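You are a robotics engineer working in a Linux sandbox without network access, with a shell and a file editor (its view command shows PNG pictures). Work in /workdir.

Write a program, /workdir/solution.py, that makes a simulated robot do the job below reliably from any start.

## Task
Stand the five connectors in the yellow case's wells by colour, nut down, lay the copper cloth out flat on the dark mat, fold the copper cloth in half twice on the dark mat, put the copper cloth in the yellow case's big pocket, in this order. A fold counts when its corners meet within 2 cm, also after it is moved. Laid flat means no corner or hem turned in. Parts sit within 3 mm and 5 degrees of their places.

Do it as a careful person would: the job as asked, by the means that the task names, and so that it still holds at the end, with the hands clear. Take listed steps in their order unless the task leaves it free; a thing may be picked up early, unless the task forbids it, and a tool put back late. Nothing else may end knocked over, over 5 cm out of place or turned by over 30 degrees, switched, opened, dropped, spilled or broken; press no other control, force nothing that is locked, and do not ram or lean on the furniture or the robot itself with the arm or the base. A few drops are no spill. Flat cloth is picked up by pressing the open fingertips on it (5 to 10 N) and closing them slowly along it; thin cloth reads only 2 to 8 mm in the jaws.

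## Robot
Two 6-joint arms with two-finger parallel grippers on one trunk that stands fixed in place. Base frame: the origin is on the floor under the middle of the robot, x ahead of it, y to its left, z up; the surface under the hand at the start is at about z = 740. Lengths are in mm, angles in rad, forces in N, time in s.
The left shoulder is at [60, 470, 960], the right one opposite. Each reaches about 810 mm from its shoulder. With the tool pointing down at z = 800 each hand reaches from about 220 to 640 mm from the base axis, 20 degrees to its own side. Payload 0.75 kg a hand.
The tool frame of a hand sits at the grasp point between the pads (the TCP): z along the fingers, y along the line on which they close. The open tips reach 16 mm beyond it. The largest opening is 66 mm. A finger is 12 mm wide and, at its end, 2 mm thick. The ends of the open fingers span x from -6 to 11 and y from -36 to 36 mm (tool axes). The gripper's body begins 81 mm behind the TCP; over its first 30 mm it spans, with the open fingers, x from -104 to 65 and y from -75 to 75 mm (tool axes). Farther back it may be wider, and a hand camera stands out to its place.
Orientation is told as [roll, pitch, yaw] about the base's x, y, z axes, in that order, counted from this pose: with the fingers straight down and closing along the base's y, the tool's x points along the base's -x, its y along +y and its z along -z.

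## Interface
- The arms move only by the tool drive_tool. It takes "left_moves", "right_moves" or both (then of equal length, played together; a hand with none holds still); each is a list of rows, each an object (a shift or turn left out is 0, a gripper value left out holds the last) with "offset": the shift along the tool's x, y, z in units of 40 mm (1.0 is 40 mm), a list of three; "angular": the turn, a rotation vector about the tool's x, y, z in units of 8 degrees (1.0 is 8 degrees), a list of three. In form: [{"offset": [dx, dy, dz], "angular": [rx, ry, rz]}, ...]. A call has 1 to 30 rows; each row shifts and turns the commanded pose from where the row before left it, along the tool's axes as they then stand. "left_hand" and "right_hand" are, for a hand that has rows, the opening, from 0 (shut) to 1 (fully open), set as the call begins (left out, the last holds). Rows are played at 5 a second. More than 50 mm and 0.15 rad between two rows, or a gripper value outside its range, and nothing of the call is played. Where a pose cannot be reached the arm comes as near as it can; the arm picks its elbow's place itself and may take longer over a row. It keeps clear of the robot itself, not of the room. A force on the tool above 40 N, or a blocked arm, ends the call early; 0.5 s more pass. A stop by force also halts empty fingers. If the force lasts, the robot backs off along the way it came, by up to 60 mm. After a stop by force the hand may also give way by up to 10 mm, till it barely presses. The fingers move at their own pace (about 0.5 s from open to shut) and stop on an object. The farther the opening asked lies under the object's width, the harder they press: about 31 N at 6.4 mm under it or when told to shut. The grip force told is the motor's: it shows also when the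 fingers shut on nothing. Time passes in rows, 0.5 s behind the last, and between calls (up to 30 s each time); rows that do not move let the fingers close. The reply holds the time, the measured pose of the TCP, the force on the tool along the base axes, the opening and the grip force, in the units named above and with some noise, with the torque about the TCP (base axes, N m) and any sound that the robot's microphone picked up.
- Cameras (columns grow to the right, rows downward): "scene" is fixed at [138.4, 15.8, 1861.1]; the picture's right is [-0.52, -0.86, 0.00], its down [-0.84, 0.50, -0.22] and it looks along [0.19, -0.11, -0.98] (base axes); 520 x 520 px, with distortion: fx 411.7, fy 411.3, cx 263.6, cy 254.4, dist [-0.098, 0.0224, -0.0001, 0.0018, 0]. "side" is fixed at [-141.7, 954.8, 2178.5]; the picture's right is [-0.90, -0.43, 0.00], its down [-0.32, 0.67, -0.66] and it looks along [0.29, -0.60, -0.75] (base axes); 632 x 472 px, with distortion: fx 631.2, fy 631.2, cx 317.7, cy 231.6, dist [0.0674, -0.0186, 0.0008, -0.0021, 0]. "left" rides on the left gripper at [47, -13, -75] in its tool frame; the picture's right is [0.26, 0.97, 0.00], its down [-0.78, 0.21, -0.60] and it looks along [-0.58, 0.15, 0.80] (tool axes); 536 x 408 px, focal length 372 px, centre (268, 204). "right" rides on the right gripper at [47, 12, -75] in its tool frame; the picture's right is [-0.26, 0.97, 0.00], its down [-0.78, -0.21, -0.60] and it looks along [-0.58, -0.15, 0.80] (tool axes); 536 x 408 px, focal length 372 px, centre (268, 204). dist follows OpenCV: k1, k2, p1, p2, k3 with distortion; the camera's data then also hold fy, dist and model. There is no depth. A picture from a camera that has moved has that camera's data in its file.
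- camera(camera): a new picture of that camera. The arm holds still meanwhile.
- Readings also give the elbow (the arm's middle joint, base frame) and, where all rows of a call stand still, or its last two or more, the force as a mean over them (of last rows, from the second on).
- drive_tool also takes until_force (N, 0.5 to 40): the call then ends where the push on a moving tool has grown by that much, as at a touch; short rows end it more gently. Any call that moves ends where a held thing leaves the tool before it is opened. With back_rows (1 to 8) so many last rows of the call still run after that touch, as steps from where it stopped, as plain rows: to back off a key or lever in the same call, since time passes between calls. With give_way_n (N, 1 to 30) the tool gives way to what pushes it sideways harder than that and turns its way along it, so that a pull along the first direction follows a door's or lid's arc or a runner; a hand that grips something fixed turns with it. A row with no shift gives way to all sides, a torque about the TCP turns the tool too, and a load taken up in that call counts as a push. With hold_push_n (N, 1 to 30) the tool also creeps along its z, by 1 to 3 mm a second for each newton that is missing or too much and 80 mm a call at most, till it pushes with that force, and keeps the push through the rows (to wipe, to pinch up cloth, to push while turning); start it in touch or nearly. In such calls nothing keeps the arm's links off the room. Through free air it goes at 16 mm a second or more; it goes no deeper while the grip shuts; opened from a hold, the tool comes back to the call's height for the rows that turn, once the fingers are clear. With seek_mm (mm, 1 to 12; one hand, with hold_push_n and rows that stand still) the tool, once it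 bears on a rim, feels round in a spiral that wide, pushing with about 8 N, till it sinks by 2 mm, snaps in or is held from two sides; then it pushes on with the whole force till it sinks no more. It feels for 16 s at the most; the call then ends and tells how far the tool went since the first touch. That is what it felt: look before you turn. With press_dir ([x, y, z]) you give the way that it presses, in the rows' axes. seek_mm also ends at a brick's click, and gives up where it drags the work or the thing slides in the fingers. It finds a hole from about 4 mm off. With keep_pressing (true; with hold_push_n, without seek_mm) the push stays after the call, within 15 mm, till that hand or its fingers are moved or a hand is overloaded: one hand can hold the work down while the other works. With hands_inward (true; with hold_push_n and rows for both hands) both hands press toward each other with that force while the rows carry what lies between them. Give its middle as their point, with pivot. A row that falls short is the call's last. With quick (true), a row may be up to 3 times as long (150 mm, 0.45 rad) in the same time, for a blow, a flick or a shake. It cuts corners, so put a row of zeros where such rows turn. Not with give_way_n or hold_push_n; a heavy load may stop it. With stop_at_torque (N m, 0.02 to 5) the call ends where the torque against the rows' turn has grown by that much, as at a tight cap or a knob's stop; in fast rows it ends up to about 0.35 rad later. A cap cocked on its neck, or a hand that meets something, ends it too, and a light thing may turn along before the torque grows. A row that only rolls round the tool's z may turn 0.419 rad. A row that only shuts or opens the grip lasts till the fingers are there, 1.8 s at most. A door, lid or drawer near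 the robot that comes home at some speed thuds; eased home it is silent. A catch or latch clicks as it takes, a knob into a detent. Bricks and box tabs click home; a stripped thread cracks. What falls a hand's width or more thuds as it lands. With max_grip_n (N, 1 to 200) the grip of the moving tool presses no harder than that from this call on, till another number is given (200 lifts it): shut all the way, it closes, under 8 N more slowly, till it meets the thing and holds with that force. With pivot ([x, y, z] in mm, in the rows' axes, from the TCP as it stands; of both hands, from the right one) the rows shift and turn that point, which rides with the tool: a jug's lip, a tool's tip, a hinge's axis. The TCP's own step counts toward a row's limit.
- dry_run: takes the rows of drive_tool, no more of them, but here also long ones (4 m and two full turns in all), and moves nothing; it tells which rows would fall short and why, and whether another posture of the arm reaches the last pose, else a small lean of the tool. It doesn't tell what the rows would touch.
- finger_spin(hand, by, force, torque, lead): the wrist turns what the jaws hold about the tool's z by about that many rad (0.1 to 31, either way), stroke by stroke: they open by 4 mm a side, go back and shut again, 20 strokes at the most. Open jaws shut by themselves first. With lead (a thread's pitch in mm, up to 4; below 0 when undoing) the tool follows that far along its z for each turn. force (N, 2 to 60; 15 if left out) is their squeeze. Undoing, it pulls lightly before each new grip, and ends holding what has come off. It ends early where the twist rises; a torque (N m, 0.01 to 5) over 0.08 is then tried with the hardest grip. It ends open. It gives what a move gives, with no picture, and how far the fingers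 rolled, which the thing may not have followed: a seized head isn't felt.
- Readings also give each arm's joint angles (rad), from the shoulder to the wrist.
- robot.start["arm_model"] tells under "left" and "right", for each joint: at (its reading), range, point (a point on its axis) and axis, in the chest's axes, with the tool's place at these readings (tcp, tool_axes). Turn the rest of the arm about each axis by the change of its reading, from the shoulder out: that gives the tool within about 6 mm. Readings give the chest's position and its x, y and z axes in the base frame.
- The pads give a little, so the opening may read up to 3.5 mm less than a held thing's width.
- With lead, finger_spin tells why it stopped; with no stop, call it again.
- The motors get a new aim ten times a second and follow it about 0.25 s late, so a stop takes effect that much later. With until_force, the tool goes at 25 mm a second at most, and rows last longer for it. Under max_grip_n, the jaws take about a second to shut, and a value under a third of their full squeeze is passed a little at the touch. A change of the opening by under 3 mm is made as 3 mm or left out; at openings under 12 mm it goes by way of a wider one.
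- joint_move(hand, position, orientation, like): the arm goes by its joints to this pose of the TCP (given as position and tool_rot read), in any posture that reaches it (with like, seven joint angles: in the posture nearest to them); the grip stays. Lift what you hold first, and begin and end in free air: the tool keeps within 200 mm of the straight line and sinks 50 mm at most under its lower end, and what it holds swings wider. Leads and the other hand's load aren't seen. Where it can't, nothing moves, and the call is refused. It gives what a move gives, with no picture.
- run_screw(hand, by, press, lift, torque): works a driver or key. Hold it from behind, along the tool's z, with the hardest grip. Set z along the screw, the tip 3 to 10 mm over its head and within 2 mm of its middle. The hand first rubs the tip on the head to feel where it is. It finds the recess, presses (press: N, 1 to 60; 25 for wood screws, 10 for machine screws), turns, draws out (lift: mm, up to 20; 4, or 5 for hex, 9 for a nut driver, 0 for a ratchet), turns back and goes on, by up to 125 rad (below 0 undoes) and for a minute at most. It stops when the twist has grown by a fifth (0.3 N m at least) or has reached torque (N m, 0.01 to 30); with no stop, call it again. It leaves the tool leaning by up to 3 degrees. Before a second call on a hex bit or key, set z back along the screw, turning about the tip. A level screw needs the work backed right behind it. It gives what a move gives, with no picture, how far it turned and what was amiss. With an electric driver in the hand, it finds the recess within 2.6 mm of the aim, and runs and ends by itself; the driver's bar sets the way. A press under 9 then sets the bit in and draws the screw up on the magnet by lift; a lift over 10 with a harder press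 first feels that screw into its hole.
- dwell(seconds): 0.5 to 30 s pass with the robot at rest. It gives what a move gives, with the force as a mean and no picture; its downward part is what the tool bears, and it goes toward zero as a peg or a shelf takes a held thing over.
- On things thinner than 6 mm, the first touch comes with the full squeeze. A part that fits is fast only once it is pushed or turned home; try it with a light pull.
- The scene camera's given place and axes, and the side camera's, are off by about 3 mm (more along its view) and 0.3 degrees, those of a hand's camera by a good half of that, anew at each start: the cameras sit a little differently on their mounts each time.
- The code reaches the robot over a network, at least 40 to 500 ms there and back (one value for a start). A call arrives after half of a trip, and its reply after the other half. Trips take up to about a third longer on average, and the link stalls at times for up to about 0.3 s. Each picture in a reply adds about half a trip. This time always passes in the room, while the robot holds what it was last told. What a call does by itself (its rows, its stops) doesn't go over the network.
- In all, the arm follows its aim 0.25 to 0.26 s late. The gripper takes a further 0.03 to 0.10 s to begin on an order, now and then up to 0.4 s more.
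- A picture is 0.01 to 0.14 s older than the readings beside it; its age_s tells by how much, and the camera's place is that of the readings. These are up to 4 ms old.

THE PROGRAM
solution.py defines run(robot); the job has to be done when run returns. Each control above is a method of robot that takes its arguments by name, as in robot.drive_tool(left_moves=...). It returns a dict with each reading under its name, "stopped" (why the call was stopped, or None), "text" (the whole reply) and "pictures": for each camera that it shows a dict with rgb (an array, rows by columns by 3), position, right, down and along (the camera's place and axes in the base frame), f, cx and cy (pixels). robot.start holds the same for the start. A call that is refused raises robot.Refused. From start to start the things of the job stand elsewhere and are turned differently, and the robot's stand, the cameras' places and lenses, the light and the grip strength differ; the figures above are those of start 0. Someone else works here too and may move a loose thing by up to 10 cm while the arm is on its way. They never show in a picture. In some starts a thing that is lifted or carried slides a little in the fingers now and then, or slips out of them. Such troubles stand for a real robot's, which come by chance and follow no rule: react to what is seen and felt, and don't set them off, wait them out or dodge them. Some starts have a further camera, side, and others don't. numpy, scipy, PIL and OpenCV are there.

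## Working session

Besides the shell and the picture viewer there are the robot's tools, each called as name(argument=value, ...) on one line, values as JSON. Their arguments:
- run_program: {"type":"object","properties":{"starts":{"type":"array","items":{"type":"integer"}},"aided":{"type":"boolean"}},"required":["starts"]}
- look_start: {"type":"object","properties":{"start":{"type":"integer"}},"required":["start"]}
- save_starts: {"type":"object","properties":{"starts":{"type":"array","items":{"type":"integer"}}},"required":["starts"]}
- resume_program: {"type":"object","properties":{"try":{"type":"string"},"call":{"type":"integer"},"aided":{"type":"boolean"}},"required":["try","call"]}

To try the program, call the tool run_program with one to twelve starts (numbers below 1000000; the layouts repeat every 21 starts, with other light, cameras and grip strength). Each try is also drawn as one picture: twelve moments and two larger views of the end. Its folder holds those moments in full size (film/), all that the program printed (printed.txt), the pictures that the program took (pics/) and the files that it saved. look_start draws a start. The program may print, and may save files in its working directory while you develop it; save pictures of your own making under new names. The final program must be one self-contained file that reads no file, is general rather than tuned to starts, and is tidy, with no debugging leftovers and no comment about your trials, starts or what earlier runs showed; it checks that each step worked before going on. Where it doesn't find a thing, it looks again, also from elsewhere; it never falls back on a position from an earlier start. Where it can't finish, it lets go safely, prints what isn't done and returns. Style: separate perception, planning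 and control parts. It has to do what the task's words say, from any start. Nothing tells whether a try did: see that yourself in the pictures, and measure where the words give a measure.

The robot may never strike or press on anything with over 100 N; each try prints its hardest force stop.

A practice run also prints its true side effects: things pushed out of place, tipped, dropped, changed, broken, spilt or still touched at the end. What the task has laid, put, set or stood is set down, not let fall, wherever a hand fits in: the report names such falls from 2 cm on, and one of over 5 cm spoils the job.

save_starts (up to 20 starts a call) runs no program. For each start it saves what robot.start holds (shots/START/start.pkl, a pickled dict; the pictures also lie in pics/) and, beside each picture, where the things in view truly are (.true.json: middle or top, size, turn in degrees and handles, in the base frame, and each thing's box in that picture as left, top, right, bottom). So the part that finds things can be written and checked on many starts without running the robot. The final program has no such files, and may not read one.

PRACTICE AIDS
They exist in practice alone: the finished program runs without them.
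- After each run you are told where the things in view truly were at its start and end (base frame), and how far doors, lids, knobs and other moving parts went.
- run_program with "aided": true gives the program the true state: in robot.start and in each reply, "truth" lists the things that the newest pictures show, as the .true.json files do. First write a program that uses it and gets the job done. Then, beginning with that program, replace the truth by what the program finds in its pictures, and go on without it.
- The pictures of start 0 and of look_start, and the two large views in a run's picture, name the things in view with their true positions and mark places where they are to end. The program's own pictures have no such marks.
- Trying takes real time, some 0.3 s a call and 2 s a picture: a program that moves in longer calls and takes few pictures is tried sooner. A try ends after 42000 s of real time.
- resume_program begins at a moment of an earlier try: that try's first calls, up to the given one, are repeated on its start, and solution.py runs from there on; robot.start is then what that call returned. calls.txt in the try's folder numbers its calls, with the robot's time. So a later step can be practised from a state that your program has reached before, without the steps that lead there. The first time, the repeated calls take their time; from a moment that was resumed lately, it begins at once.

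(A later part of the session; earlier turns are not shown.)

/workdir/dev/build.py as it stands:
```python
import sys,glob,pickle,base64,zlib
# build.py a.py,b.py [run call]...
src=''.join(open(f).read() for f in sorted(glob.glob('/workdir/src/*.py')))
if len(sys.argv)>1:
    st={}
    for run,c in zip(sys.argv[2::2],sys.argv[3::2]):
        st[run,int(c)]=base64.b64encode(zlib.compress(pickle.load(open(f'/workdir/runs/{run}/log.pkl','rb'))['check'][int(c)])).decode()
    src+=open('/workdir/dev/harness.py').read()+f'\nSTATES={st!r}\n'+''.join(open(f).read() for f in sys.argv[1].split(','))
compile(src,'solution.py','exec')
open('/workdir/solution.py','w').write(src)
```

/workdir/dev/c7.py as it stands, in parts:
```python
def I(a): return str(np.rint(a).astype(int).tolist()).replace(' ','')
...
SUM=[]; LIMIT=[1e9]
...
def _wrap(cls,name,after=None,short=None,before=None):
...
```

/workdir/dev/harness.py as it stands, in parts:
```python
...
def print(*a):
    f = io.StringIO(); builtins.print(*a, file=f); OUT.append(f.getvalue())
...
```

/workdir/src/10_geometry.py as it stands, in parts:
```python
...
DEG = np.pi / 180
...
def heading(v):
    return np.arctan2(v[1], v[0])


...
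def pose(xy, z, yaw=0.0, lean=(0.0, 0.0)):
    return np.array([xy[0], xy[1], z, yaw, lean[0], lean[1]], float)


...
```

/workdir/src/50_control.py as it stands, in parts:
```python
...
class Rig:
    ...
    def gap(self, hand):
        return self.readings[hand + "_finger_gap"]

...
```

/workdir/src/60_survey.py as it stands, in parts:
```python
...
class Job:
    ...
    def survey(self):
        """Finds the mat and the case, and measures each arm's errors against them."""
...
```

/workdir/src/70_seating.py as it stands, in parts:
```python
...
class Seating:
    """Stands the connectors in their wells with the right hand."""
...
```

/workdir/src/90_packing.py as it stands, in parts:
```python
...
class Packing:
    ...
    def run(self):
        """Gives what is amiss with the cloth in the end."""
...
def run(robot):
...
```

```bash
cd /workdir/runs; for s in 133 135 138 141; do echo == $s; head -42 065_start$s/printed.txt | cut -c1-150; done; cat ../dev/harness.py; head -30 065_start133/calls.txt
```

```text
== 133
   80 s: seat white
  135 s: seat blue
  175 s: seat orange
  214 s: seat red
  232 s: the hand was stopped on its way
  311 s: seat green
  440 s: the green connector does not go into its well
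  486 s: stand_up red
  520 s: stand_up red
  548 s: stand_up red
  578 s: stand_up red
  607 s: stand_up red
  635 s: stand_up red
  664 s: stand_up red
  697 s: stand_up red
  726 s: stand_up red
  754 s: stand_up red
  783 s: stand_up red
  789 s: the red connector is not where it was
  828 s: stand_up green
  862 s: stand_up green
  900 s: stand_up green
  930 s: stand_up green
  947 s: the hand was stopped on its way
  977 s: stand_up red
 1016 s: open_out: the cloth covers 17% of its size
 1149 s: lay_again: the cloth covers 99% of its size
 1216 s: corners cut off by 11.6, 0.9, 1.0, 2.1 mm
 1216 s: smooth: the cloth covers 97% of its size
 1245 s: lay_again: the cloth covers 99% of its size
 1299 s: lay_again: the cloth covers 101% of its size
 1352 s: lay_again: the cloth covers 100% of its size
 1407 s: lay_again: the cloth covers 100% of its size
 1461 s: lay_again: the cloth covers 96% of its size
 1514 s: lay_again: the cloth covers 101% of its size
 1567 s: lay_again: the cloth covers 97% of its size
 1620 s: not done: the green connector is not in its well; the red connector is not in its well; the cloth does not lie folded twice in the pocket
== 135
   92 s: seat white
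  129 s: seat blue
  188 s: seat orange
  235 s: seat red
  251 s: the hand was stopped on its way
  262 s: seat green
  310 s: seat red
  362 s: open_out: the cloth covers 22% of its size
  513 s: open_out: the cloth covers 48% of its size
  656 s: corners cut off by 0.5, 0.5, 9.7, 0.5 mm
  656 s: smooth: the cloth covers 103% of its size
  701 s: corners cut off by 0.4, 0.0, 3.5, -0.0 mm
  701 s: halve: the cloth covers 103% of its size
  749 s: corners 16.0 and 3.1 mm apart
  749 s: fetch: the cloth covers 53% of its size
  798 s: open_out: the cloth covers 30% of its size
  910 s: stopped in row 5 (right hand): the held thing left the tool; the commanded pose is now the measured one
  922 s: open_out: the cloth covers 40% of its size
 1096 s: the way is blocked
 1106 s: fetch: the cloth covers 62% of its size
 1152 s: open_out: the cloth covers 37% of its size
 1282 s: lay_again: the cloth covers 82% of its size
 1348 s: corners cut off by 15.8, 0.3, 2.9, 2.1 mm
 1348 s: smooth: the cloth covers 102% of its size
 1391 s: corners cut off by 11.5, 0.5, 3.0, 2.4 mm
 1391 s: lay_again: the cloth covers 103% of its size
 1459 s: corners cut off by 2.0, 3.3, 3.9, 15.6 mm
 1459 s: smooth: the cloth covers 102% of its size
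 1502 s: corners cut off by 2.9, 3.6, 3.5, 10.2 mm
 1502 s: lay_again: the cloth covers 104% of its size
 1570 s: corners cut off by 15.1, 1.0, 4.7, 2.0 mm
 1570 s: smooth: the cloth covers 104% of its size
 1614 s: corners cut off by 11.2, 0.4, 4.1, 2.5 mm
 1614 s: halve: the cloth covers 103% of its size
 1663 s: corners 15.2 and 5.7 mm apart
 1663 s: quarter: the cloth covers 53% of its size
 1743 s: square_up: the cloth covers 26% of its size
 1784 s: corners 24.7 mm apart, the top one off by [ -1. -22.]
 1784 s: stow: the cloth covers 26% of its size
 1832 s: corners 23.8 mm apart, the top one off by [ -3. -22.]
 1836 s: not done: a corner of the cloth was turned in; the corners of the first fold do not meet; the corners of the second fold do not meet
== 138
   88 s: seat white
  128 s: seat blue
  142 s: the hand was stopped on its way
  164 s: seat orange
  200 s: seat red
  234 s: seat green
  283 s: seat blue
  325 s: open_out: the cloth covers 19% of its size
  503 s: open_out: the cloth covers 48% of its size
  574 s: no second corner shows
  580 s: fetch: the cloth covers 32% of its size
  621 s: open_out: the cloth covers 50% of its size
  691 s: no second corner shows
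  696 s: open_out: the cloth covers 29% of its size
  831 s: corners cut off by 8.9, 0.9, 0.0, 0.8 mm
  831 s: halve: the cloth covers 104% of its size
  875 s: corners 13.1 and 3.7 mm apart
  875 s: quarter: the cloth covers 53% of its size
  948 s: square_up: the cloth covers 27% of its size
  986 s: corners 38.7 mm apart, the top one off by [21.  1.]
  986 s: draw_top: the cloth covers 27% of its size
 1008 s: corners 20.1 mm apart, the top one off by [  5. -19.]
 1008 s: fetch: the cloth covers 26% of its size
 1047 s: open_out: the cloth covers 27% of its size
 1166 s: lay_again: the cloth covers 79% of its size
 1209 s: the way is blocked
 1220 s: open_out: the cloth covers 55% of its size
 1342 s: lay_again: the cloth covers 90% of its size
 1391 s: lay_again: the cloth covers 93% of its size
 1456 s: lay_again: the cloth covers 100% of its size
 1518 s: corners cut off by 9.7, 1.5, 6.7, 3.9 mm
 1518 s: smooth: the cloth covers 103% of its size
 1580 s: corners cut off by 1.9, 1.7, 5.9, 2.8 mm
 1580 s: halve: the cloth covers 102% of its size
 1624 s: corners 11.0 and 4.7 mm apart
 1624 s: quarter: the cloth covers 53% of its size
 1698 s: square_up: the cloth covers 27% of its size
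 1735 s: corners 20.5 mm apart, the top one off by [17. -6.]
 1735 s: draw_top: the cloth covers 26% of its size
 1758 s: corners 18.8 mm apart, the top one off by [ -5. -10.]
 1758 s: stow: the cloth covers 26% of its size
 1804 s: corners 9.1 mm apart, the top one off by [-1. -8.]
== 141
  104 s: seat white
  128 s: the hand was stopped on its way
  152 s: seat blue
  207 s: seat orange
  250 s: seat red
  296 s: seat green
  345 s: seat white
  362 s: the hand was stopped on its way
  441 s: seat white
  441 s: the white connector is out of reach
  522 s: seat white
  522 s: the white connector is out of reach
  603 s: seat white
  603 s: the white connector is out of reach
  618 s: seat white
  618 s: the white connector is out of reach
  705 s: open_out: the cloth covers 19% of its size
  893 s: corners cut off by 2.2, 13.6, 1.2, 0.4 mm
  893 s: smooth: the cloth covers 103% of its size
  943 s: corners cut off by 3.4, 15.0, 0.8, 0.8 mm
  943 s: lay_again: the cloth covers 104% of its size
 1017 s: corners cut off by 3.3, 8.0, 0.5, 0.4 mm
 1017 s: smooth: the cloth covers 104% of its size
 1065 s: corners cut off by 3.4, 13.3, 0.9, 0.0 mm
 1065 s: lay_again: the cloth covers 105% of its size
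 1138 s: corners cut off by 3.1, 8.5, 0.8, 14.5 mm
 1138 s: smooth: the cloth covers 102% of its size
 1209 s: corners cut off by 2.2, 4.7, 0.8, 15.9 mm
 1209 s: lay_again: the cloth covers 104% of its size
 1285 s: corners cut off by 14.0, 0.5, 5.7, 1.3 mm
 1285 s: smooth: the cloth covers 103% of its size
 1357 s: corners cut off by 7.9, 0.0, 11.1, 0.7 mm
 1357 s: lay_again: the cloth covers 104% of its size
 1433 s: corners cut off by 1.5, 4.0, 0.3, 10.1 mm
 1433 s: smooth: the cloth covers 103% of its size
 1480 s: corners cut off by 0.9, 2.8, 0.0, 0.5 mm
 1480 s: halve: the cloth covers 105% of its size
 1534 s: corners 2.6 and 15.6 mm apart
 1534 s: fetch: the cloth covers 54% of its size
 1604 s: not done: the white connector is not in its well; the cloth does not lie folded twice in the pocket


# ---- development harness
import pickle, base64, zlib, traceback
np.set_printoptions(suppress=True, precision=2, linewidth=200)
import builtins, io
OUT = []
def print(*a):
    f = io.StringIO(); builtins.print(*a, file=f); OUT.append(f.getvalue())
VIEWS = []; NCALL = [0]; CHECK = {}
_call, _look = Rig.call, Rig.look
def call(self, control, **a):
    r = _call(self, control, **a); NCALL[0] += 1
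    if r.get("stopped"): print("  [%d] stopped:" % NCALL[0], r["stopped"])
    odd = [l for l in r.get("text", "").split("\n") if l != "taken" and not any(l.startswith(k) for k in ("clock", "left_", "right_", "chest", "left joints allow", "right joints allow"))]
    if odd: print("  [%d] text:" % NCALL[0], odd)
    snapshot(); return r
def look(self, camera):
    v = _look(self, camera)
    VIEWS.append(dict(call=NCALL[0], camera=camera, frame=v.frame, tool=v.tool, joints=v.joints, tone=v.tone, gap=getattr(v, 'gap', None), truth=self.readings.get("truth"),
                      poses={h: self.pose(h) for h in HANDS}, gaps={h: self.gap(h) for h in HANDS}))
    return v
Rig.call, Rig.look = call, look
JOB = [None]; FROM = [None]
def snapshot():
    j = JOB[0]
    if j is None: return
    r = j.rig
    CHECK[NCALL[0]] = pickle.dumps(dict(job={k: v for k, v in j.__dict__.items() if isinstance(v, (np.ndarray, int, float, str, bool, tuple, type(None)))},
        rig={k: v for k, v in r.__dict__.items() if k not in ("robot", "arms", "aims")}, errors={h: r.arms[h].errors for h in HANDS}))
def cloth_truth(j):
    for t in j.rig.readings.get("truth") or []:
        if t["name"] == "copper cloth": return t
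def tell(j, tag=""):
    t = cloth_truth(j)
    print("[%d] %s" % (NCALL[0], tag), "t=%.0f" % j.rig.readings["clock"], "gaps", j.rig.gap("left"), j.rig.gap("right"),
          t and (np.array(t["own_corners"]).astype(int).tolist(), t["lies_open"], t["top_z"]))
class _Start:
    def __init__(s, r): s.start = r
def run(robot):
    if STATES:
        sts = [(k, pickle.loads(zlib.decompress(base64.b64decode(v)))) for k, v in STATES.items()]
        key, st = min(sts, key=lambda s: abs(s[1]["rig"]["readings"]["clock"] - robot.start["clock"]) + 50 * np.abs(np.subtract(s[1]["rig"]["readings"]["left_joint angles"], robot.start["left_joint angles"])).sum())
        STATE_CALL = key[1]; FROM[0] = key; print("resumed", key, st["rig"]["readings"]["clock"], robot.start["clock"])
        job = Job(_Start(st["rig"]["readings"])); job.rig.robot = robot; job.rig.fixed_cameras = ['scene']
        job.__dict__.update(st["job"]); job.rig.__dict__.update(st["rig"]); NCALL[0] = STATE_CALL
        for h in HANDS: job.rig.arms[h].errors = st["errors"][h]
    else:
        job = Job(robot)
    JOB[0] = job
    try:
        experiment(job)
    except Exception:
        builtins.print('EXCEPTION')
        print("".join(l for l in traceback.format_exc().splitlines(True) if "^^" not in l and "~~" not in l)[-600:])
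    finally:
        pickle.dump(dict(views=VIEWS, check=CHECK), open("log.pkl", "wb"))
        open("log.txt", "w").write("".join(OUT))
1 4.4 s drive_tool
2 4.5 s camera
3 5.5 s camera
4 5.9 s camera
5 12.9 s drive_tool
6 13.1 s camera
7 15.9 s drive_tool
8 16.1 s camera
9 18.1 s drive_tool
10 18.3 s camera
11 21.9 s drive_tool
12 22.1 s camera
13 24.0 s drive_tool
14 24.1 s camera
15 27.4 s drive_tool
16 27.6 s camera
17 34.9 s drive_tool
18 36.6 s drive_tool
19 36.7 s camera
20 41.2 s drive_tool
21 43.5 s drive_tool
22 43.7 s camera
23 46.4 s drive_tool
24 46.5 s camera
25 49.8 s drive_tool
26 49.9 s camera
27 53.6 s drive_tool
28 53.7 s camera
29 57.1 s drive_tool
30 57.3 s camera
```

```bash
cd /workdir/dev; cat > e70.py <<'EOF'

def conn_truth(job):
    return ' '.join('%s%s%s'%(t['name'][0],I(t['centre']),t.get('foot_top_z')) for t in job.rig.readings.get('truth') or [] if 'connector' in t['name'] or t['name']=='yellow case')
_note=Seating.note
def note(self,view):
    _note(self,view); print('   [%d] note'%NCALL[0],{k:(I(w[:3,3]),'up' if w[2,2]>.9 else int(heading(-w[:2,2])/DEG),round(float(s),2)) for k,(w,s) in self.loose.items()},'| true',conn_truth(self.job))
Seating.note=note
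def _rec(self,c): print('   [%d] recover held'%NCALL[0],self.held is not None,'gap',self.rig.gap('right'),'at',I(self.rig.pose('right')[:3]))
_wrap(Seating,'recover',before=_rec)
def experiment(job):
    LIMIT[0]=620
    try:
        job.survey(); print('mat',job.mat,'case',job.case)
        SUM.append('END%s'%Seating(job).run())
    except TimeUp: SUM.append('TIME')
    finally: builtins.print(*SUM,'t%d'%job.rig.readings['clock'])
EOF
python3 build.py c7.py,c8.py,e70.py; cat ../shots/*/pics/000_scene.true.json | head -c 1500
```

```text
{"time_s": 0.0, "things": [{"name": "red attenuator", "centre": [313.0, -580.0, 768.0], "size": [20.0, 20.0, 56.0], "yaw": -94.0, "tilt": 0, "foot_top_z": [740.0, 797.0]}, {"name": "orange attenuator", "centre": [222.0, -409.0, 768.0], "size": [20.0, 20.0, 56.0], "yaw": -172.0, "tilt": 0, "foot_top_z": [740.0, 797.0], "box": [373, 231, 385, 243]}, {"name": "blue attenuator", "centre": [226.0, -301.0, 768.0], "size": [20.0, 20.0, 56.0], "yaw": -99.0, "tilt": 0, "foot_top_z": [740.0, 797.0], "box": [341, 251, 351, 262]}, {"name": "white finned load", "centre": [253.0, -523.0, 769.0], "size": [32.0, 32.0, 58.0], "yaw": -159.0, "tilt": 0, "foot_top_z": [740.0, 798.0], "box": [399, 199, 415, 214]}, {"name": "green stub aerial", "centre": [259.0, -344.0, 780.0], "size": [20.0, 20.0, 80.0], "yaw": -52.0, "tilt": 0, "foot_top_z": [740.0, 820.0], "box": [347, 230, 359, 244]}, {"name": "copper cloth", "centre": [429.0, 304.0, 762.0], "corners": [[362.0, 188.0, 741.0], [524.0, 330.0, 741.0], [414.0, 406.0, 748.0], [327.0, 242.0, 741.0]], "top_z": 797.0, "own_corners": [[524.0, 330.0, 741.0], [429.0, 302.0, 741.0], [327.0, 242.0, 741.0], [506.0, 333.0, 760.0]], "lies_open": 0.19, "box": [85, 283, 164, 334]}, {"name": "dark mat", "top": [430.0, -30.0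, 742.0], "size": [410.0, 410.0], "yaw": -90.0}, {"name": "yellow case's big pocket", "top": [465.0, -375.0, 744.0], "size": [220.0, 223.0], "yaw": -90.0}, {"name": "yellow case", "centre": [435.0, -375.0, 757.0], "size": [226.0, 290.0, 34.0],
```

run_program(starts=[133,135,138,141,168,169,170,171,172,173,174,175], aided=true)

```text
start 133: the program ran to its end; ended at 344 s after 232 calls; force stops 0; side effects: none; picture: runs/072_start133/film.png
truly, at the start (base frame, mm): red attenuator middle [284.0, -481.0, 768.0], turned 99.0 degrees; orange attenuator middle [291.0, -554.0, 768.0], turned 72.0 degrees; blue attenuator middle [291.0, -317.0, 768.0], turned 33.0 degrees; white finned load middle [342.0, -613.0, 769.0], turned 69.0 degrees; green stub aerial middle [286.0, -374.0, 780.0], turned -111.0 degrees; copper cloth middle [446.0, 298.0, 762.0], its own corners [[521.0, 363.0, 744.0], [442.0, 302.0, 741.0], [377.0, 201.0, 741.0], [519.0, 336.0, 742.0]], 19% lying open; dark mat top [480.0, -80.0, 742.0], turned -90.0 degrees; yellow case's big pocket top [515.0, -425.0, 744.0], turned -90.0 degrees; yellow case middle [485.0, -425.0, 757.0], turned -90.0 degrees
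truly, at the end (base frame, mm): red attenuator middle [373.0, -336.0, 778.0], turned -175.0 degrees; orange attenuator middle [373.0, -377.0, 778.0], turned 12.0 degrees; blue attenuator middle [373.0, -419.0, 778.0], turned 65.0 degrees; white finned load middle [373.0, -465.0, 779.0], turned 74.0 degrees; green stub aerial middle [372.0, -508.0, 790.0], turned -43.0 degrees; copper cloth middle [446.0, 298.0, 762.0], its own corners [[521.0, 363.0, 744.0], [442.0, 302.0, 741.0], [377.0, 201.0, 741.0], [519.0, 336.0, 742.0]], 19% lying open; dark mat top [480.0, -80.0, 742.0], turned -90.0 degrees; yellow case's big pocket top [516.0, -422.0, 744.0], turned -90.0 degrees; yellow case middle [485.0, -422.0, 757.0], turned -90.0 degrees
sw sb so sr ! sg sr ! sr END[] t343

start 135: the program ran to its end; ended at 300 s after 196 calls; force stops 0; side effects: none; picture: runs/072_start135/film.png
truly, at the start (base frame, mm): red attenuator middle [290.0, -597.0, 768.0], turned -3.0 degrees; orange attenuator middle [230.0, -367.0, 768.0], turned 110.0 degrees; blue attenuator middle [242.0, -275.0, 768.0], turned -104.0 degrees; white finned load middle [339.0, -549.0, 769.0], turned -81.0 degrees; green stub aerial middle [232.0, -323.0, 780.0], turned -105.0 degrees; copper cloth middle [467.0, 310.0, 759.0], its own corners [[514.0, 401.0, 744.0], [465.0, 325.0, 741.0], [407.0, 205.0, 741.0], [538.0, 373.0, 741.0]], 23% lying open; dark mat top [430.0, -30.0, 742.0], turned -90.0 degrees; yellow case's big pocket top [465.0, -375.0, 744.0], turned -90.0 degrees; yellow case middle [435.0, -375.0, 757.0], turned -90.0 degrees
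truly, at the end (base frame, mm): red attenuator middle [320.0, -291.0, 778.0], turned 112.0 degrees; orange attenuator middle [321.0, -332.0, 778.0], turned -121.0 degrees; blue attenuator middle [322.0, -373.0, 778.0], turned -69.0 degrees; white finned load middle [324.0, -420.0, 779.0], turned -79.0 degrees; green stub aerial middle [325.0, -462.0, 790.0], turned 164.0 degrees; copper cloth middle [467.0, 310.0, 759.0], its own corners [[514.0, 401.0, 744.0], [465.0, 325.0, 741.0], [407.0, 205.0, 741.0], [538.0, 373.0, 741.0]], 23% lying open; dark mat top [430.0, -30.0, 742.0], turned -90.0 degrees; yellow case's big pocket top [466.0, -373.0, 744.0], turned -89.0 degrees; yellow case middle [435.0, -373.0, 757.0], turned -89.0 degrees
sw sb so sr sg ! END[] t299

start 138: the program ran to its end; ended at 535 s after 335 calls; force stops 0; side effects: none; picture: runs/072_start138/film.png
truly, at the start (base frame, mm): red attenuator middle [469.0, -588.0, 768.0], turned -82.0 degrees; orange attenuator middle [304.0, -462.0, 768.0], turned -126.0 degrees; blue attenuator middle [280.0, -304.0, 768.0], turned -98.0 degrees; white finned load middle [301.0, -533.0, 769.0], turned 56.0 degrees; green stub aerial middle [291.0, -406.0, 780.0], turned -31.0 degrees; copper cloth middle [393.0, 267.0, 758.0], its own corners [[489.0, 307.0, 744.0], [394.0, 281.0, 741.0], [291.0, 200.0, 741.0], [454.0, 246.0, 741.0]], 21% lying open; dark mat top [480.0, -30.0, 742.0], turned -90.0 degrees; yellow case's big pocket top [515.0, -375.0, 744.0], turned -90.0 degrees; yellow case middle [485.0, -375.0, 757.0], turned -90.0 degrees
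truly, at the end (base frame, mm): red attenuator middle [373.0, -286.0, 778.0], turned 19.0 degrees; orange attenuator middle [373.0, -328.0, 778.0], turned -127.0 degrees; blue attenuator middle [372.0, -368.0, 778.0], turned -105.0 degrees; white finned load middle [460.0, -116.0, 758.0], turned 70.0 degrees; green stub aerial middle [371.0, -458.0, 790.0], turned -32.0 degrees; copper cloth middle [393.0, 267.0, 758.0], its own corners [[489.0, 307.0, 744.0], [394.0, 281.0, 741.0], [291.0, 200.0, 741.0], [454.0, 246.0, 741.0]], 21% lying open; dark mat top [480.0, -30.0, 742.0], turned -90.0 degrees; yellow case's big pocket top [516.0, -372.0, 744.0], turned -90.0 degrees; yellow case middle [485.0, -372.0, 757.0], turned -90.0 degrees
sw ! sb ! so sr sg uw dw uw ! uw ! uw ! uw ! uw ! END['white'] t534

start 141: the program ran to its end; ended at 665 s after 352 calls; force stops 0; side effects: kit load on the floor; picture: runs/072_start141/film.png
truly, at the start (base frame, mm): red attenuator middle [328.0, -551.0, 768.0], turned 79.0 degrees; orange attenuator middle [241.0, -596.0, 768.0], turned 32.0 degrees; blue attenuator middle [259.0, -270.0, 768.0], turned 103.0 degrees; white finned load middle [235.0, -507.0, 769.0], turned -177.0 degrees; green stub aerial middle [228.0, -436.0, 780.0], turned -93.0 degrees; copper cloth middle [465.0, 301.0, 760.0], its own corners [[541.0, 359.0, 752.0], [465.0, 313.0, 741.0], [378.0, 219.0, 741.0], [533.0, 324.0, 741.0]], 19% lying open; dark mat top [430.0, -30.0, 742.0], turned -90.0 degrees; yellow case's big pocket top [465.0, -375.0, 744.0], turned -90.0 degrees; yellow case middle [435.0, -375.0, 757.0], turned -90.0 degrees; leaflet middle [748.0, -94.0, 873.0], turned -90.0 degrees
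truly, at the end (base frame, mm): red attenuator middle [318.0, -293.0, 778.0], turned 179.0 degrees; orange attenuator middle [316.0, -333.0, 778.0], turned 115.0 degrees; blue attenuator middle [314.0, -374.0, 778.0], turned 101.0 degrees; white finned load middle [50.0, -544.0, 16.0], turned 151.0 degrees; green stub aerial middle [310.0, -464.0, 790.0], turned 34.0 degrees; copper cloth middle [465.0, 301.0, 760.0], its own corners [[541.0, 359.0, 752.0], [465.0, 313.0, 741.0], [378.0, 219.0, 741.0], [533.0, 324.0, 741.0]], 19% lying open; dark mat top [430.0, -30.0, 742.0], turned -90.0 degrees; yellow case's big pocket top [458.0, -384.0, 744.0], turned -93.0 degrees; yellow case middle [428.0, -383.0, 757.0], turned -93.0 degrees
sw ! sb so sr sg p ! ug dg ug dg sg uw ! TIME t664

start 168: the program ran to its end; ended at 367 s after 220 calls; force stops 0; side effects: none; picture: runs/072_start168/film.png
truly, at the start (base frame, mm): red attenuator middle [313.0, -581.0, 768.0], turned -94.0 degrees; orange attenuator middle [222.0, -409.0, 768.0], turned -172.0 degrees; blue attenuator middle [226.0, -301.0, 768.0], turned -99.0 degrees; white finned load middle [252.0, -523.0, 769.0], turned -159.0 degrees; green stub aerial middle [259.0, -344.0, 780.0], turned -52.0 degrees; copper cloth middle [429.0, 303.0, 762.0], its own corners [[524.0, 330.0, 741.0], [429.0, 302.0, 741.0], [327.0, 242.0, 741.0], [506.0, 333.0, 760.0]], 19% lying open; dark mat top [430.0, -30.0, 742.0], turned -90.0 degrees; yellow case's big pocket top [465.0, -375.0, 744.0], turned -90.0 degrees; yellow case middle [435.0, -375.0, 757.0], turned -90.0 degrees; leaflet middle [777.0, 18.0, 873.0], turned -97.0 degrees
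truly, at the end (base frame, mm): red attenuator middle [327.0, -289.0, 778.0], turned 15.0 degrees; orange attenuator middle [328.0, -330.0, 778.0], turned -96.0 degrees; blue attenuator middle [328.0, -371.0, 778.0], turned -48.0 degrees; white finned load middle [329.0, -417.0, 779.0], turned -158.0 degrees; green stub aerial middle [329.0, -460.0, 790.0], turned 12.0 degrees; copper cloth middle [429.0, 303.0, 762.0], its own corners [[524.0, 330.0, 741.0], [429.0, 302.0, 741.0], [327.0, 242.0, 741.0], [506.0, 333.0, 760.0]], 19% lying open; dark mat top [430.0, -30.0, 742.0], turned -90.0 degrees; yellow case's big pocket top [472.0, -372.0, 744.0], turned -89.0 degrees; yellow case middle [441.0, -372.0, 757.0], turned -89.0 degrees
sw ! sb ! so sr sg ! END[] t366

start 169: the program ran to its end; ended at 309 s after 189 calls; force stops 0; side effects: none; picture: runs/072_start169/film.png
truly, at the start (base frame, mm): red attenuator middle [255.0, -479.0, 768.0], turned -88.0 degrees; orange attenuator middle [253.0, -360.0, 768.0], turned -36.0 degrees; blue attenuator middle [227.0, -282.0, 768.0], turned -95.0 degrees; white finned load middle [350.0, -569.0, 769.0], turned 108.0 degrees; green stub aerial middle [292.0, -560.0, 780.0], turned -145.0 degrees; copper cloth middle [443.0, 336.0, 757.0], its own corners [[533.0, 379.0, 741.0], [437.0, 352.0, 741.0], [334.0, 273.0, 741.0], [510.0, 322.0, 741.0]], 21% lying open; dark mat top [430.0, -30.0, 742.0], turned -90.0 degrees; yellow case's big pocket top [465.0, -375.0, 744.0], turned -90.0 degrees; yellow case middle [435.0, -375.0, 757.0], turned -90.0 degrees
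truly, at the end (base frame, mm): red attenuator middle [321.0, -294.0, 778.0], turned 2.0 degrees; orange attenuator middle [321.0, -335.0, 778.0], turned 25.0 degrees; blue attenuator middle [321.0, -376.0, 778.0], turned -18.0 degrees; white finned load middle [321.0, -423.0, 779.0], turned 105.0 degrees; green stub aerial middle [321.0, -466.0, 790.0], turned 146.0 degrees; copper cloth middle [443.0, 336.0, 757.0], its own corners [[533.0, 379.0, 741.0], [437.0, 352.0, 741.0], [334.0, 273.0, 741.0], [510.0, 322.0, 741.0]], 21% lying open; dark mat top [430.0, -30.0, 742.0], turned -90.0 degrees; yellow case's big pocket top [464.0, -378.0, 744.0], turned -90.0 degrees; yellow case middle [434.0, -378.0, 757.0], turned -90.0 degrees
sw sb so sr sg END[] t308

start 170: the program ran to its end; ended at 300 s after 208 calls; force stops 0; side effects: none; picture: runs/072_start170/film.png
truly, at the start (base frame, mm): red attenuator middle [251.0, -373.0, 768.0], turned -73.0 degrees; orange attenuator middle [253.0, -451.0, 768.0], turned -97.0 degrees; blue attenuator middle [244.0, -270.0, 768.0], turned -95.0 degrees; white finned load middle [333.0, -562.0, 769.0], turned 32.0 degrees; green stub aerial middle [237.0, -318.0, 780.0], turned 74.0 degrees; copper cloth middle [402.0, 297.0, 759.0], its own corners [[458.0, 384.0, 741.0], [398.0, 311.0, 741.0], [334.0, 197.0, 741.0], [466.0, 361.0, 741.0]], 23% lying open; dark mat top [430.0, -30.0, 742.0], turned -90.0 degrees; yellow case's big pocket top [465.0, -375.0, 744.0], turned -90.0 degrees; yellow case middle [435.0, -375.0, 757.0], turned -90.0 degrees
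truly, at the end (base frame, mm): red attenuator middle [322.0, -296.0, 778.0], turned -4.0 degrees; orange attenuator middle [323.0, -336.0, 778.0], turned -17.0 degrees; blue attenuator middle [323.0, -378.0, 778.0], turned -75.0 degrees; white finned load middle [324.0, -425.0, 779.0], turned 32.0 degrees; green stub aerial middle [325.0, -467.0, 790.0], turned 138.0 degrees; copper cloth middle [402.0, 297.0, 759.0], its own corners [[458.0, 384.0, 741.0], [398.0, 311.0, 741.0], [334.0, 197.0, 741.0], [466.0, 361.0, 741.0]], 23% lying open; dark mat top [430.0, -30.0, 742.0], turned -90.0 degrees; yellow case's big pocket top [467.0, -379.0, 744.0], turned -89.0 degrees; yellow case middle [436.0, -379.0, 757.0], turned -89.0 degrees
sw sb so sr sg ! sg END[] t300

start 171: the program ran to its end; ended at 341 s after 199 calls; force stops 0; side effects: none; picture: runs/072_start171/film.png
truly, at the start (base frame, mm): red attenuator middle [417.0, -635.0, 768.0], turned -1.0 degrees; orange attenuator middle [291.0, -512.0, 768.0], turned -87.0 degrees; blue attenuator middle [296.0, -447.0, 768.0], turned 178.0 degrees; white finned load middle [381.0, -587.0, 769.0], turned -72.0 degrees; green stub aerial middle [304.0, -318.0, 780.0], turned 170.0 degrees; copper cloth middle [471.0, 295.0, 761.0], its own corners [[546.0, 360.0, 749.0], [461.0, 302.0, 741.0], [380.0, 218.0, 741.0], [530.0, 288.0, 752.0]], 17% lying open; dark mat top [480.0, -80.0, 742.0], turned -90.0 degrees; yellow case's big pocket top [515.0, -425.0, 744.0], turned -90.0 degrees; yellow case middle [485.0, -425.0, 757.0], turned -90.0 degrees
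truly, at the end (base frame, mm): red attenuator middle [373.0, -339.0, 778.0], turned -56.0 degrees; orange attenuator middle [373.0, -380.0, 778.0], turned -163.0 degrees; blue attenuator middle [373.0, -422.0, 778.0], turned -103.0 degrees; white finned load middle [373.0, -468.0, 779.0], turned -73.0 degrees; green stub aerial middle [373.0, -511.0, 790.0], turned -128.0 degrees; copper cloth middle [471.0, 295.0, 761.0], its own corners [[546.0, 360.0, 749.0], [461.0, 302.0, 741.0], [380.0, 218.0, 741.0], [530.0, 288.0, 752.0]], 17% lying open; dark mat top [480.0, -80.0, 742.0], turned -90.0 degrees; yellow case's big pocket top [516.0, -424.0, 744.0], turned -90.0 degrees; yellow case middle [486.0, -424.0, 757.0], turned -90.0 degrees
sw sb so sr sg END[] t340

start 172: the program ran to its end; ended at 299 s after 199 calls; force stops 0; side effects: none; picture: runs/072_start172/film.png
truly, at the start (base frame, mm): red attenuator middle [281.0, -480.0, 768.0], turned -136.0 degrees; orange attenuator middle [444.0, -532.0, 768.0], turned -56.0 degrees; blue attenuator middle [289.0, -281.0, 768.0], turned -80.0 degrees; white finned load middle [378.0, -529.0, 769.0], turned -111.0 degrees; green stub aerial middle [285.0, -369.0, 780.0], turned -108.0 degrees; copper cloth middle [451.0, 274.0, 759.0], its own corners [[503.0, 358.0, 750.0], [448.0, 286.0, 741.0], [365.0, 184.0, 741.0], [534.0, 336.0, 741.0]], 24% lying open; dark mat top [480.0, -30.0, 742.0], turned -90.0 degrees; yellow case's big pocket top [515.0, -375.0, 744.0], turned -90.0 degrees; yellow case middle [485.0, -375.0, 757.0], turned -90.0 degrees
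truly, at the end (base frame, mm): red attenuator middle [375.0, -282.0, 778.0], turned -47.0 degrees; orange attenuator middle [374.0, -323.0, 778.0], turned 38.0 degrees; blue attenuator middle [373.0, -364.0, 778.0], turned -32.0 degrees; white finned load middle [372.0, -411.0, 779.0], turned -111.0 degrees; green stub aerial middle [371.0, -454.0, 790.0], turned -45.0 degrees; copper cloth middle [451.0, 274.0, 759.0], its own corners [[503.0, 358.0, 750.0], [448.0, 286.0, 741.0], [365.0, 184.0, 741.0], [534.0, 336.0, 741.0]], 24% lying open; dark mat top [480.0, -30.0, 742.0], turned -90.0 degrees; yellow case's big pocket top [516.0, -370.0, 744.0], turned -91.0 degrees; yellow case middle [486.0, -369.0, 757.0], turned -91.0 degrees
sw sb ! so sr sg END[] t298

start 173: the program ran to its end; ended at 343 s after 193 calls; force stops 0; side effects: none; picture: runs/072_start173/film.png
truly, at the start (base frame, mm): red attenuator middle [241.0, -361.0, 768.0], turned -16.0 degrees; orange attenuator middle [259.0, -409.0, 768.0], turned -100.0 degrees; blue attenuator middle [241.0, -274.0, 768.0], turned -85.0 degrees; white finned load middle [241.0, -494.0, 769.0], turned 85.0 degrees; green stub aerial middle [238.0, -315.0, 780.0], turned -85.0 degrees; copper cloth middle [439.0, 307.0, 761.0], its own corners [[519.0, 359.0, 741.0], [435.0, 322.0, 741.0], [352.0, 230.0, 741.0], [489.0, 298.0, 741.0]], 19% lying open; dark mat top [430.0, -30.0, 742.0], turned -90.0 degrees; yellow case's big pocket top [465.0, -375.0, 744.0], turned -90.0 degrees; yellow case middle [435.0, -375.0, 757.0], turned -90.0 degrees; leaflet middle [751.0, -135.0, 873.0], turned -89.0 degrees
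truly, at the end (base frame, mm): red attenuator middle [318.0, -293.0, 778.0], turned 114.0 degrees; orange attenuator middle [319.0, -333.0, 778.0], turned -25.0 degrees; blue attenuator middle [318.0, -375.0, 778.0], turned -77.0 degrees; white finned load middle [319.0, -422.0, 779.0], turned 83.0 degrees; green stub aerial middle [320.0, -464.0, 790.0], turned -176.0 degrees; copper cloth middle [439.0, 307.0, 761.0], its own corners [[519.0, 359.0, 741.0], [435.0, 322.0, 741.0], [352.0, 230.0, 741.0], [489.0, 298.0, 741.0]], 19% lying open; dark mat top [430.0, -30.0, 742.0], turned -90.0 degrees; yellow case's big pocket top [462.0, -376.0, 744.0], turned -89.0 degrees; yellow case middle [432.0, -377.0, 757.0], turned -89.0 degrees
sw sb ! so sr sg END[] t342

start 174: the program ran to its end; ended at 373 s after 197 calls; force stops 0; side effects: none; picture: runs/072_start174/film.png
truly, at the start (base frame, mm): red attenuator middle [363.0, -630.0, 768.0], turned 31.0 degrees; orange attenuator middle [332.0, -526.0, 768.0], turned -166.0 degrees; blue attenuator middle [253.0, -270.0, 768.0], turned -111.0 degrees; white finned load middle [235.0, -417.0, 769.0], turned 37.0 degrees; green stub aerial middle [257.0, -331.0, 780.0], turned -91.0 degrees; copper cloth middle [365.0, 285.0, 761.0], its own corners [[471.0, 327.0, 760.0], [373.0, 290.0, 741.0], [246.0, 245.0, 741.0], [435.0, 310.0, 766.0]], 21% lying open; dark mat top [430.0, -30.0, 742.0], turned -90.0 degrees; yellow case's big pocket top [465.0, -375.0, 744.0], turned -90.0 degrees; yellow case middle [435.0, -375.0, 757.0], turned -90.0 degrees
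truly, at the end (base frame, mm): red attenuator middle [317.0, -293.0, 778.0], turned 149.0 degrees; orange attenuator middle [317.0, -334.0, 778.0], turned -177.0 degrees; blue attenuator middle [318.0, -375.0, 778.0], turned -41.0 degrees; white finned load middle [318.0, -422.0, 779.0], turned 35.0 degrees; green stub aerial middle [319.0, -465.0, 790.0], turned 178.0 degrees; copper cloth middle [365.0, 285.0, 761.0], its own corners [[471.0, 327.0, 760.0], [373.0, 290.0, 741.0], [246.0, 245.0, 741.0], [435.0, 310.0, 766.0]], 21% lying open; dark mat top [430.0, -30.0, 742.0], turned -90.0 degrees; yellow case's big pocket top [461.0, -376.0, 744.0], turned -89.0 degrees; yellow case middle [431.0, -376.0, 757.0], turned -89.0 degrees
sw sb so ! sr sg END[] t372

start 175: the program ran to its end; ended at 256 s after 190 calls; force stops 0; side effects: none; picture: runs/072_start175/film.png
truly, at the start (base frame, mm): red attenuator middle [284.0, -481.0, 768.0], turned 99.0 degrees; orange attenuator middle [291.0, -554.0, 768.0], turned 72.0 degrees; blue attenuator middle [291.0, -317.0, 768.0], turned 33.0 degrees; white finned load middle [342.0, -613.0, 769.0], turned 69.0 degrees; green stub aerial middle [286.0, -374.0, 780.0], turned -111.0 degrees; copper cloth middle [446.0, 298.0, 762.0], its own corners [[521.0, 363.0, 744.0], [442.0, 302.0, 741.0], [377.0, 201.0, 741.0], [519.0, 336.0, 742.0]], 19% lying open; dark mat top [480.0, -80.0, 742.0], turned -90.0 degrees; yellow case's big pocket top [515.0, -425.0, 744.0], turned -90.0 degrees; yellow case middle [485.0, -425.0, 757.0], turned -90.0 degrees
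truly, at the end (base frame, mm): red attenuator middle [372.0, -340.0, 778.0], turned 23.0 degrees; orange attenuator middle [372.0, -381.0, 778.0], turned 8.0 degrees; blue attenuator middle [373.0, -421.0, 778.0], turned 60.0 degrees; white finned load middle [373.0, -469.0, 779.0], turned 71.0 degrees; green stub aerial middle [373.0, -512.0, 790.0], turned -43.0 degrees; copper cloth middle [446.0, 298.0, 762.0], its own corners [[521.0, 363.0, 744.0], [442.0, 302.0, 741.0], [377.0, 201.0, 741.0], [519.0, 336.0, 742.0]], 19% lying open; dark mat top [480.0, -80.0, 742.0], turned -90.0 degrees; yellow case's big pocket top [516.0, -425.0, 744.0], turned -90.0 degrees; yellow case middle [485.0, -425.0, 757.0], turned -90.0 degrees
sw sb so sr sg END[] t256
```

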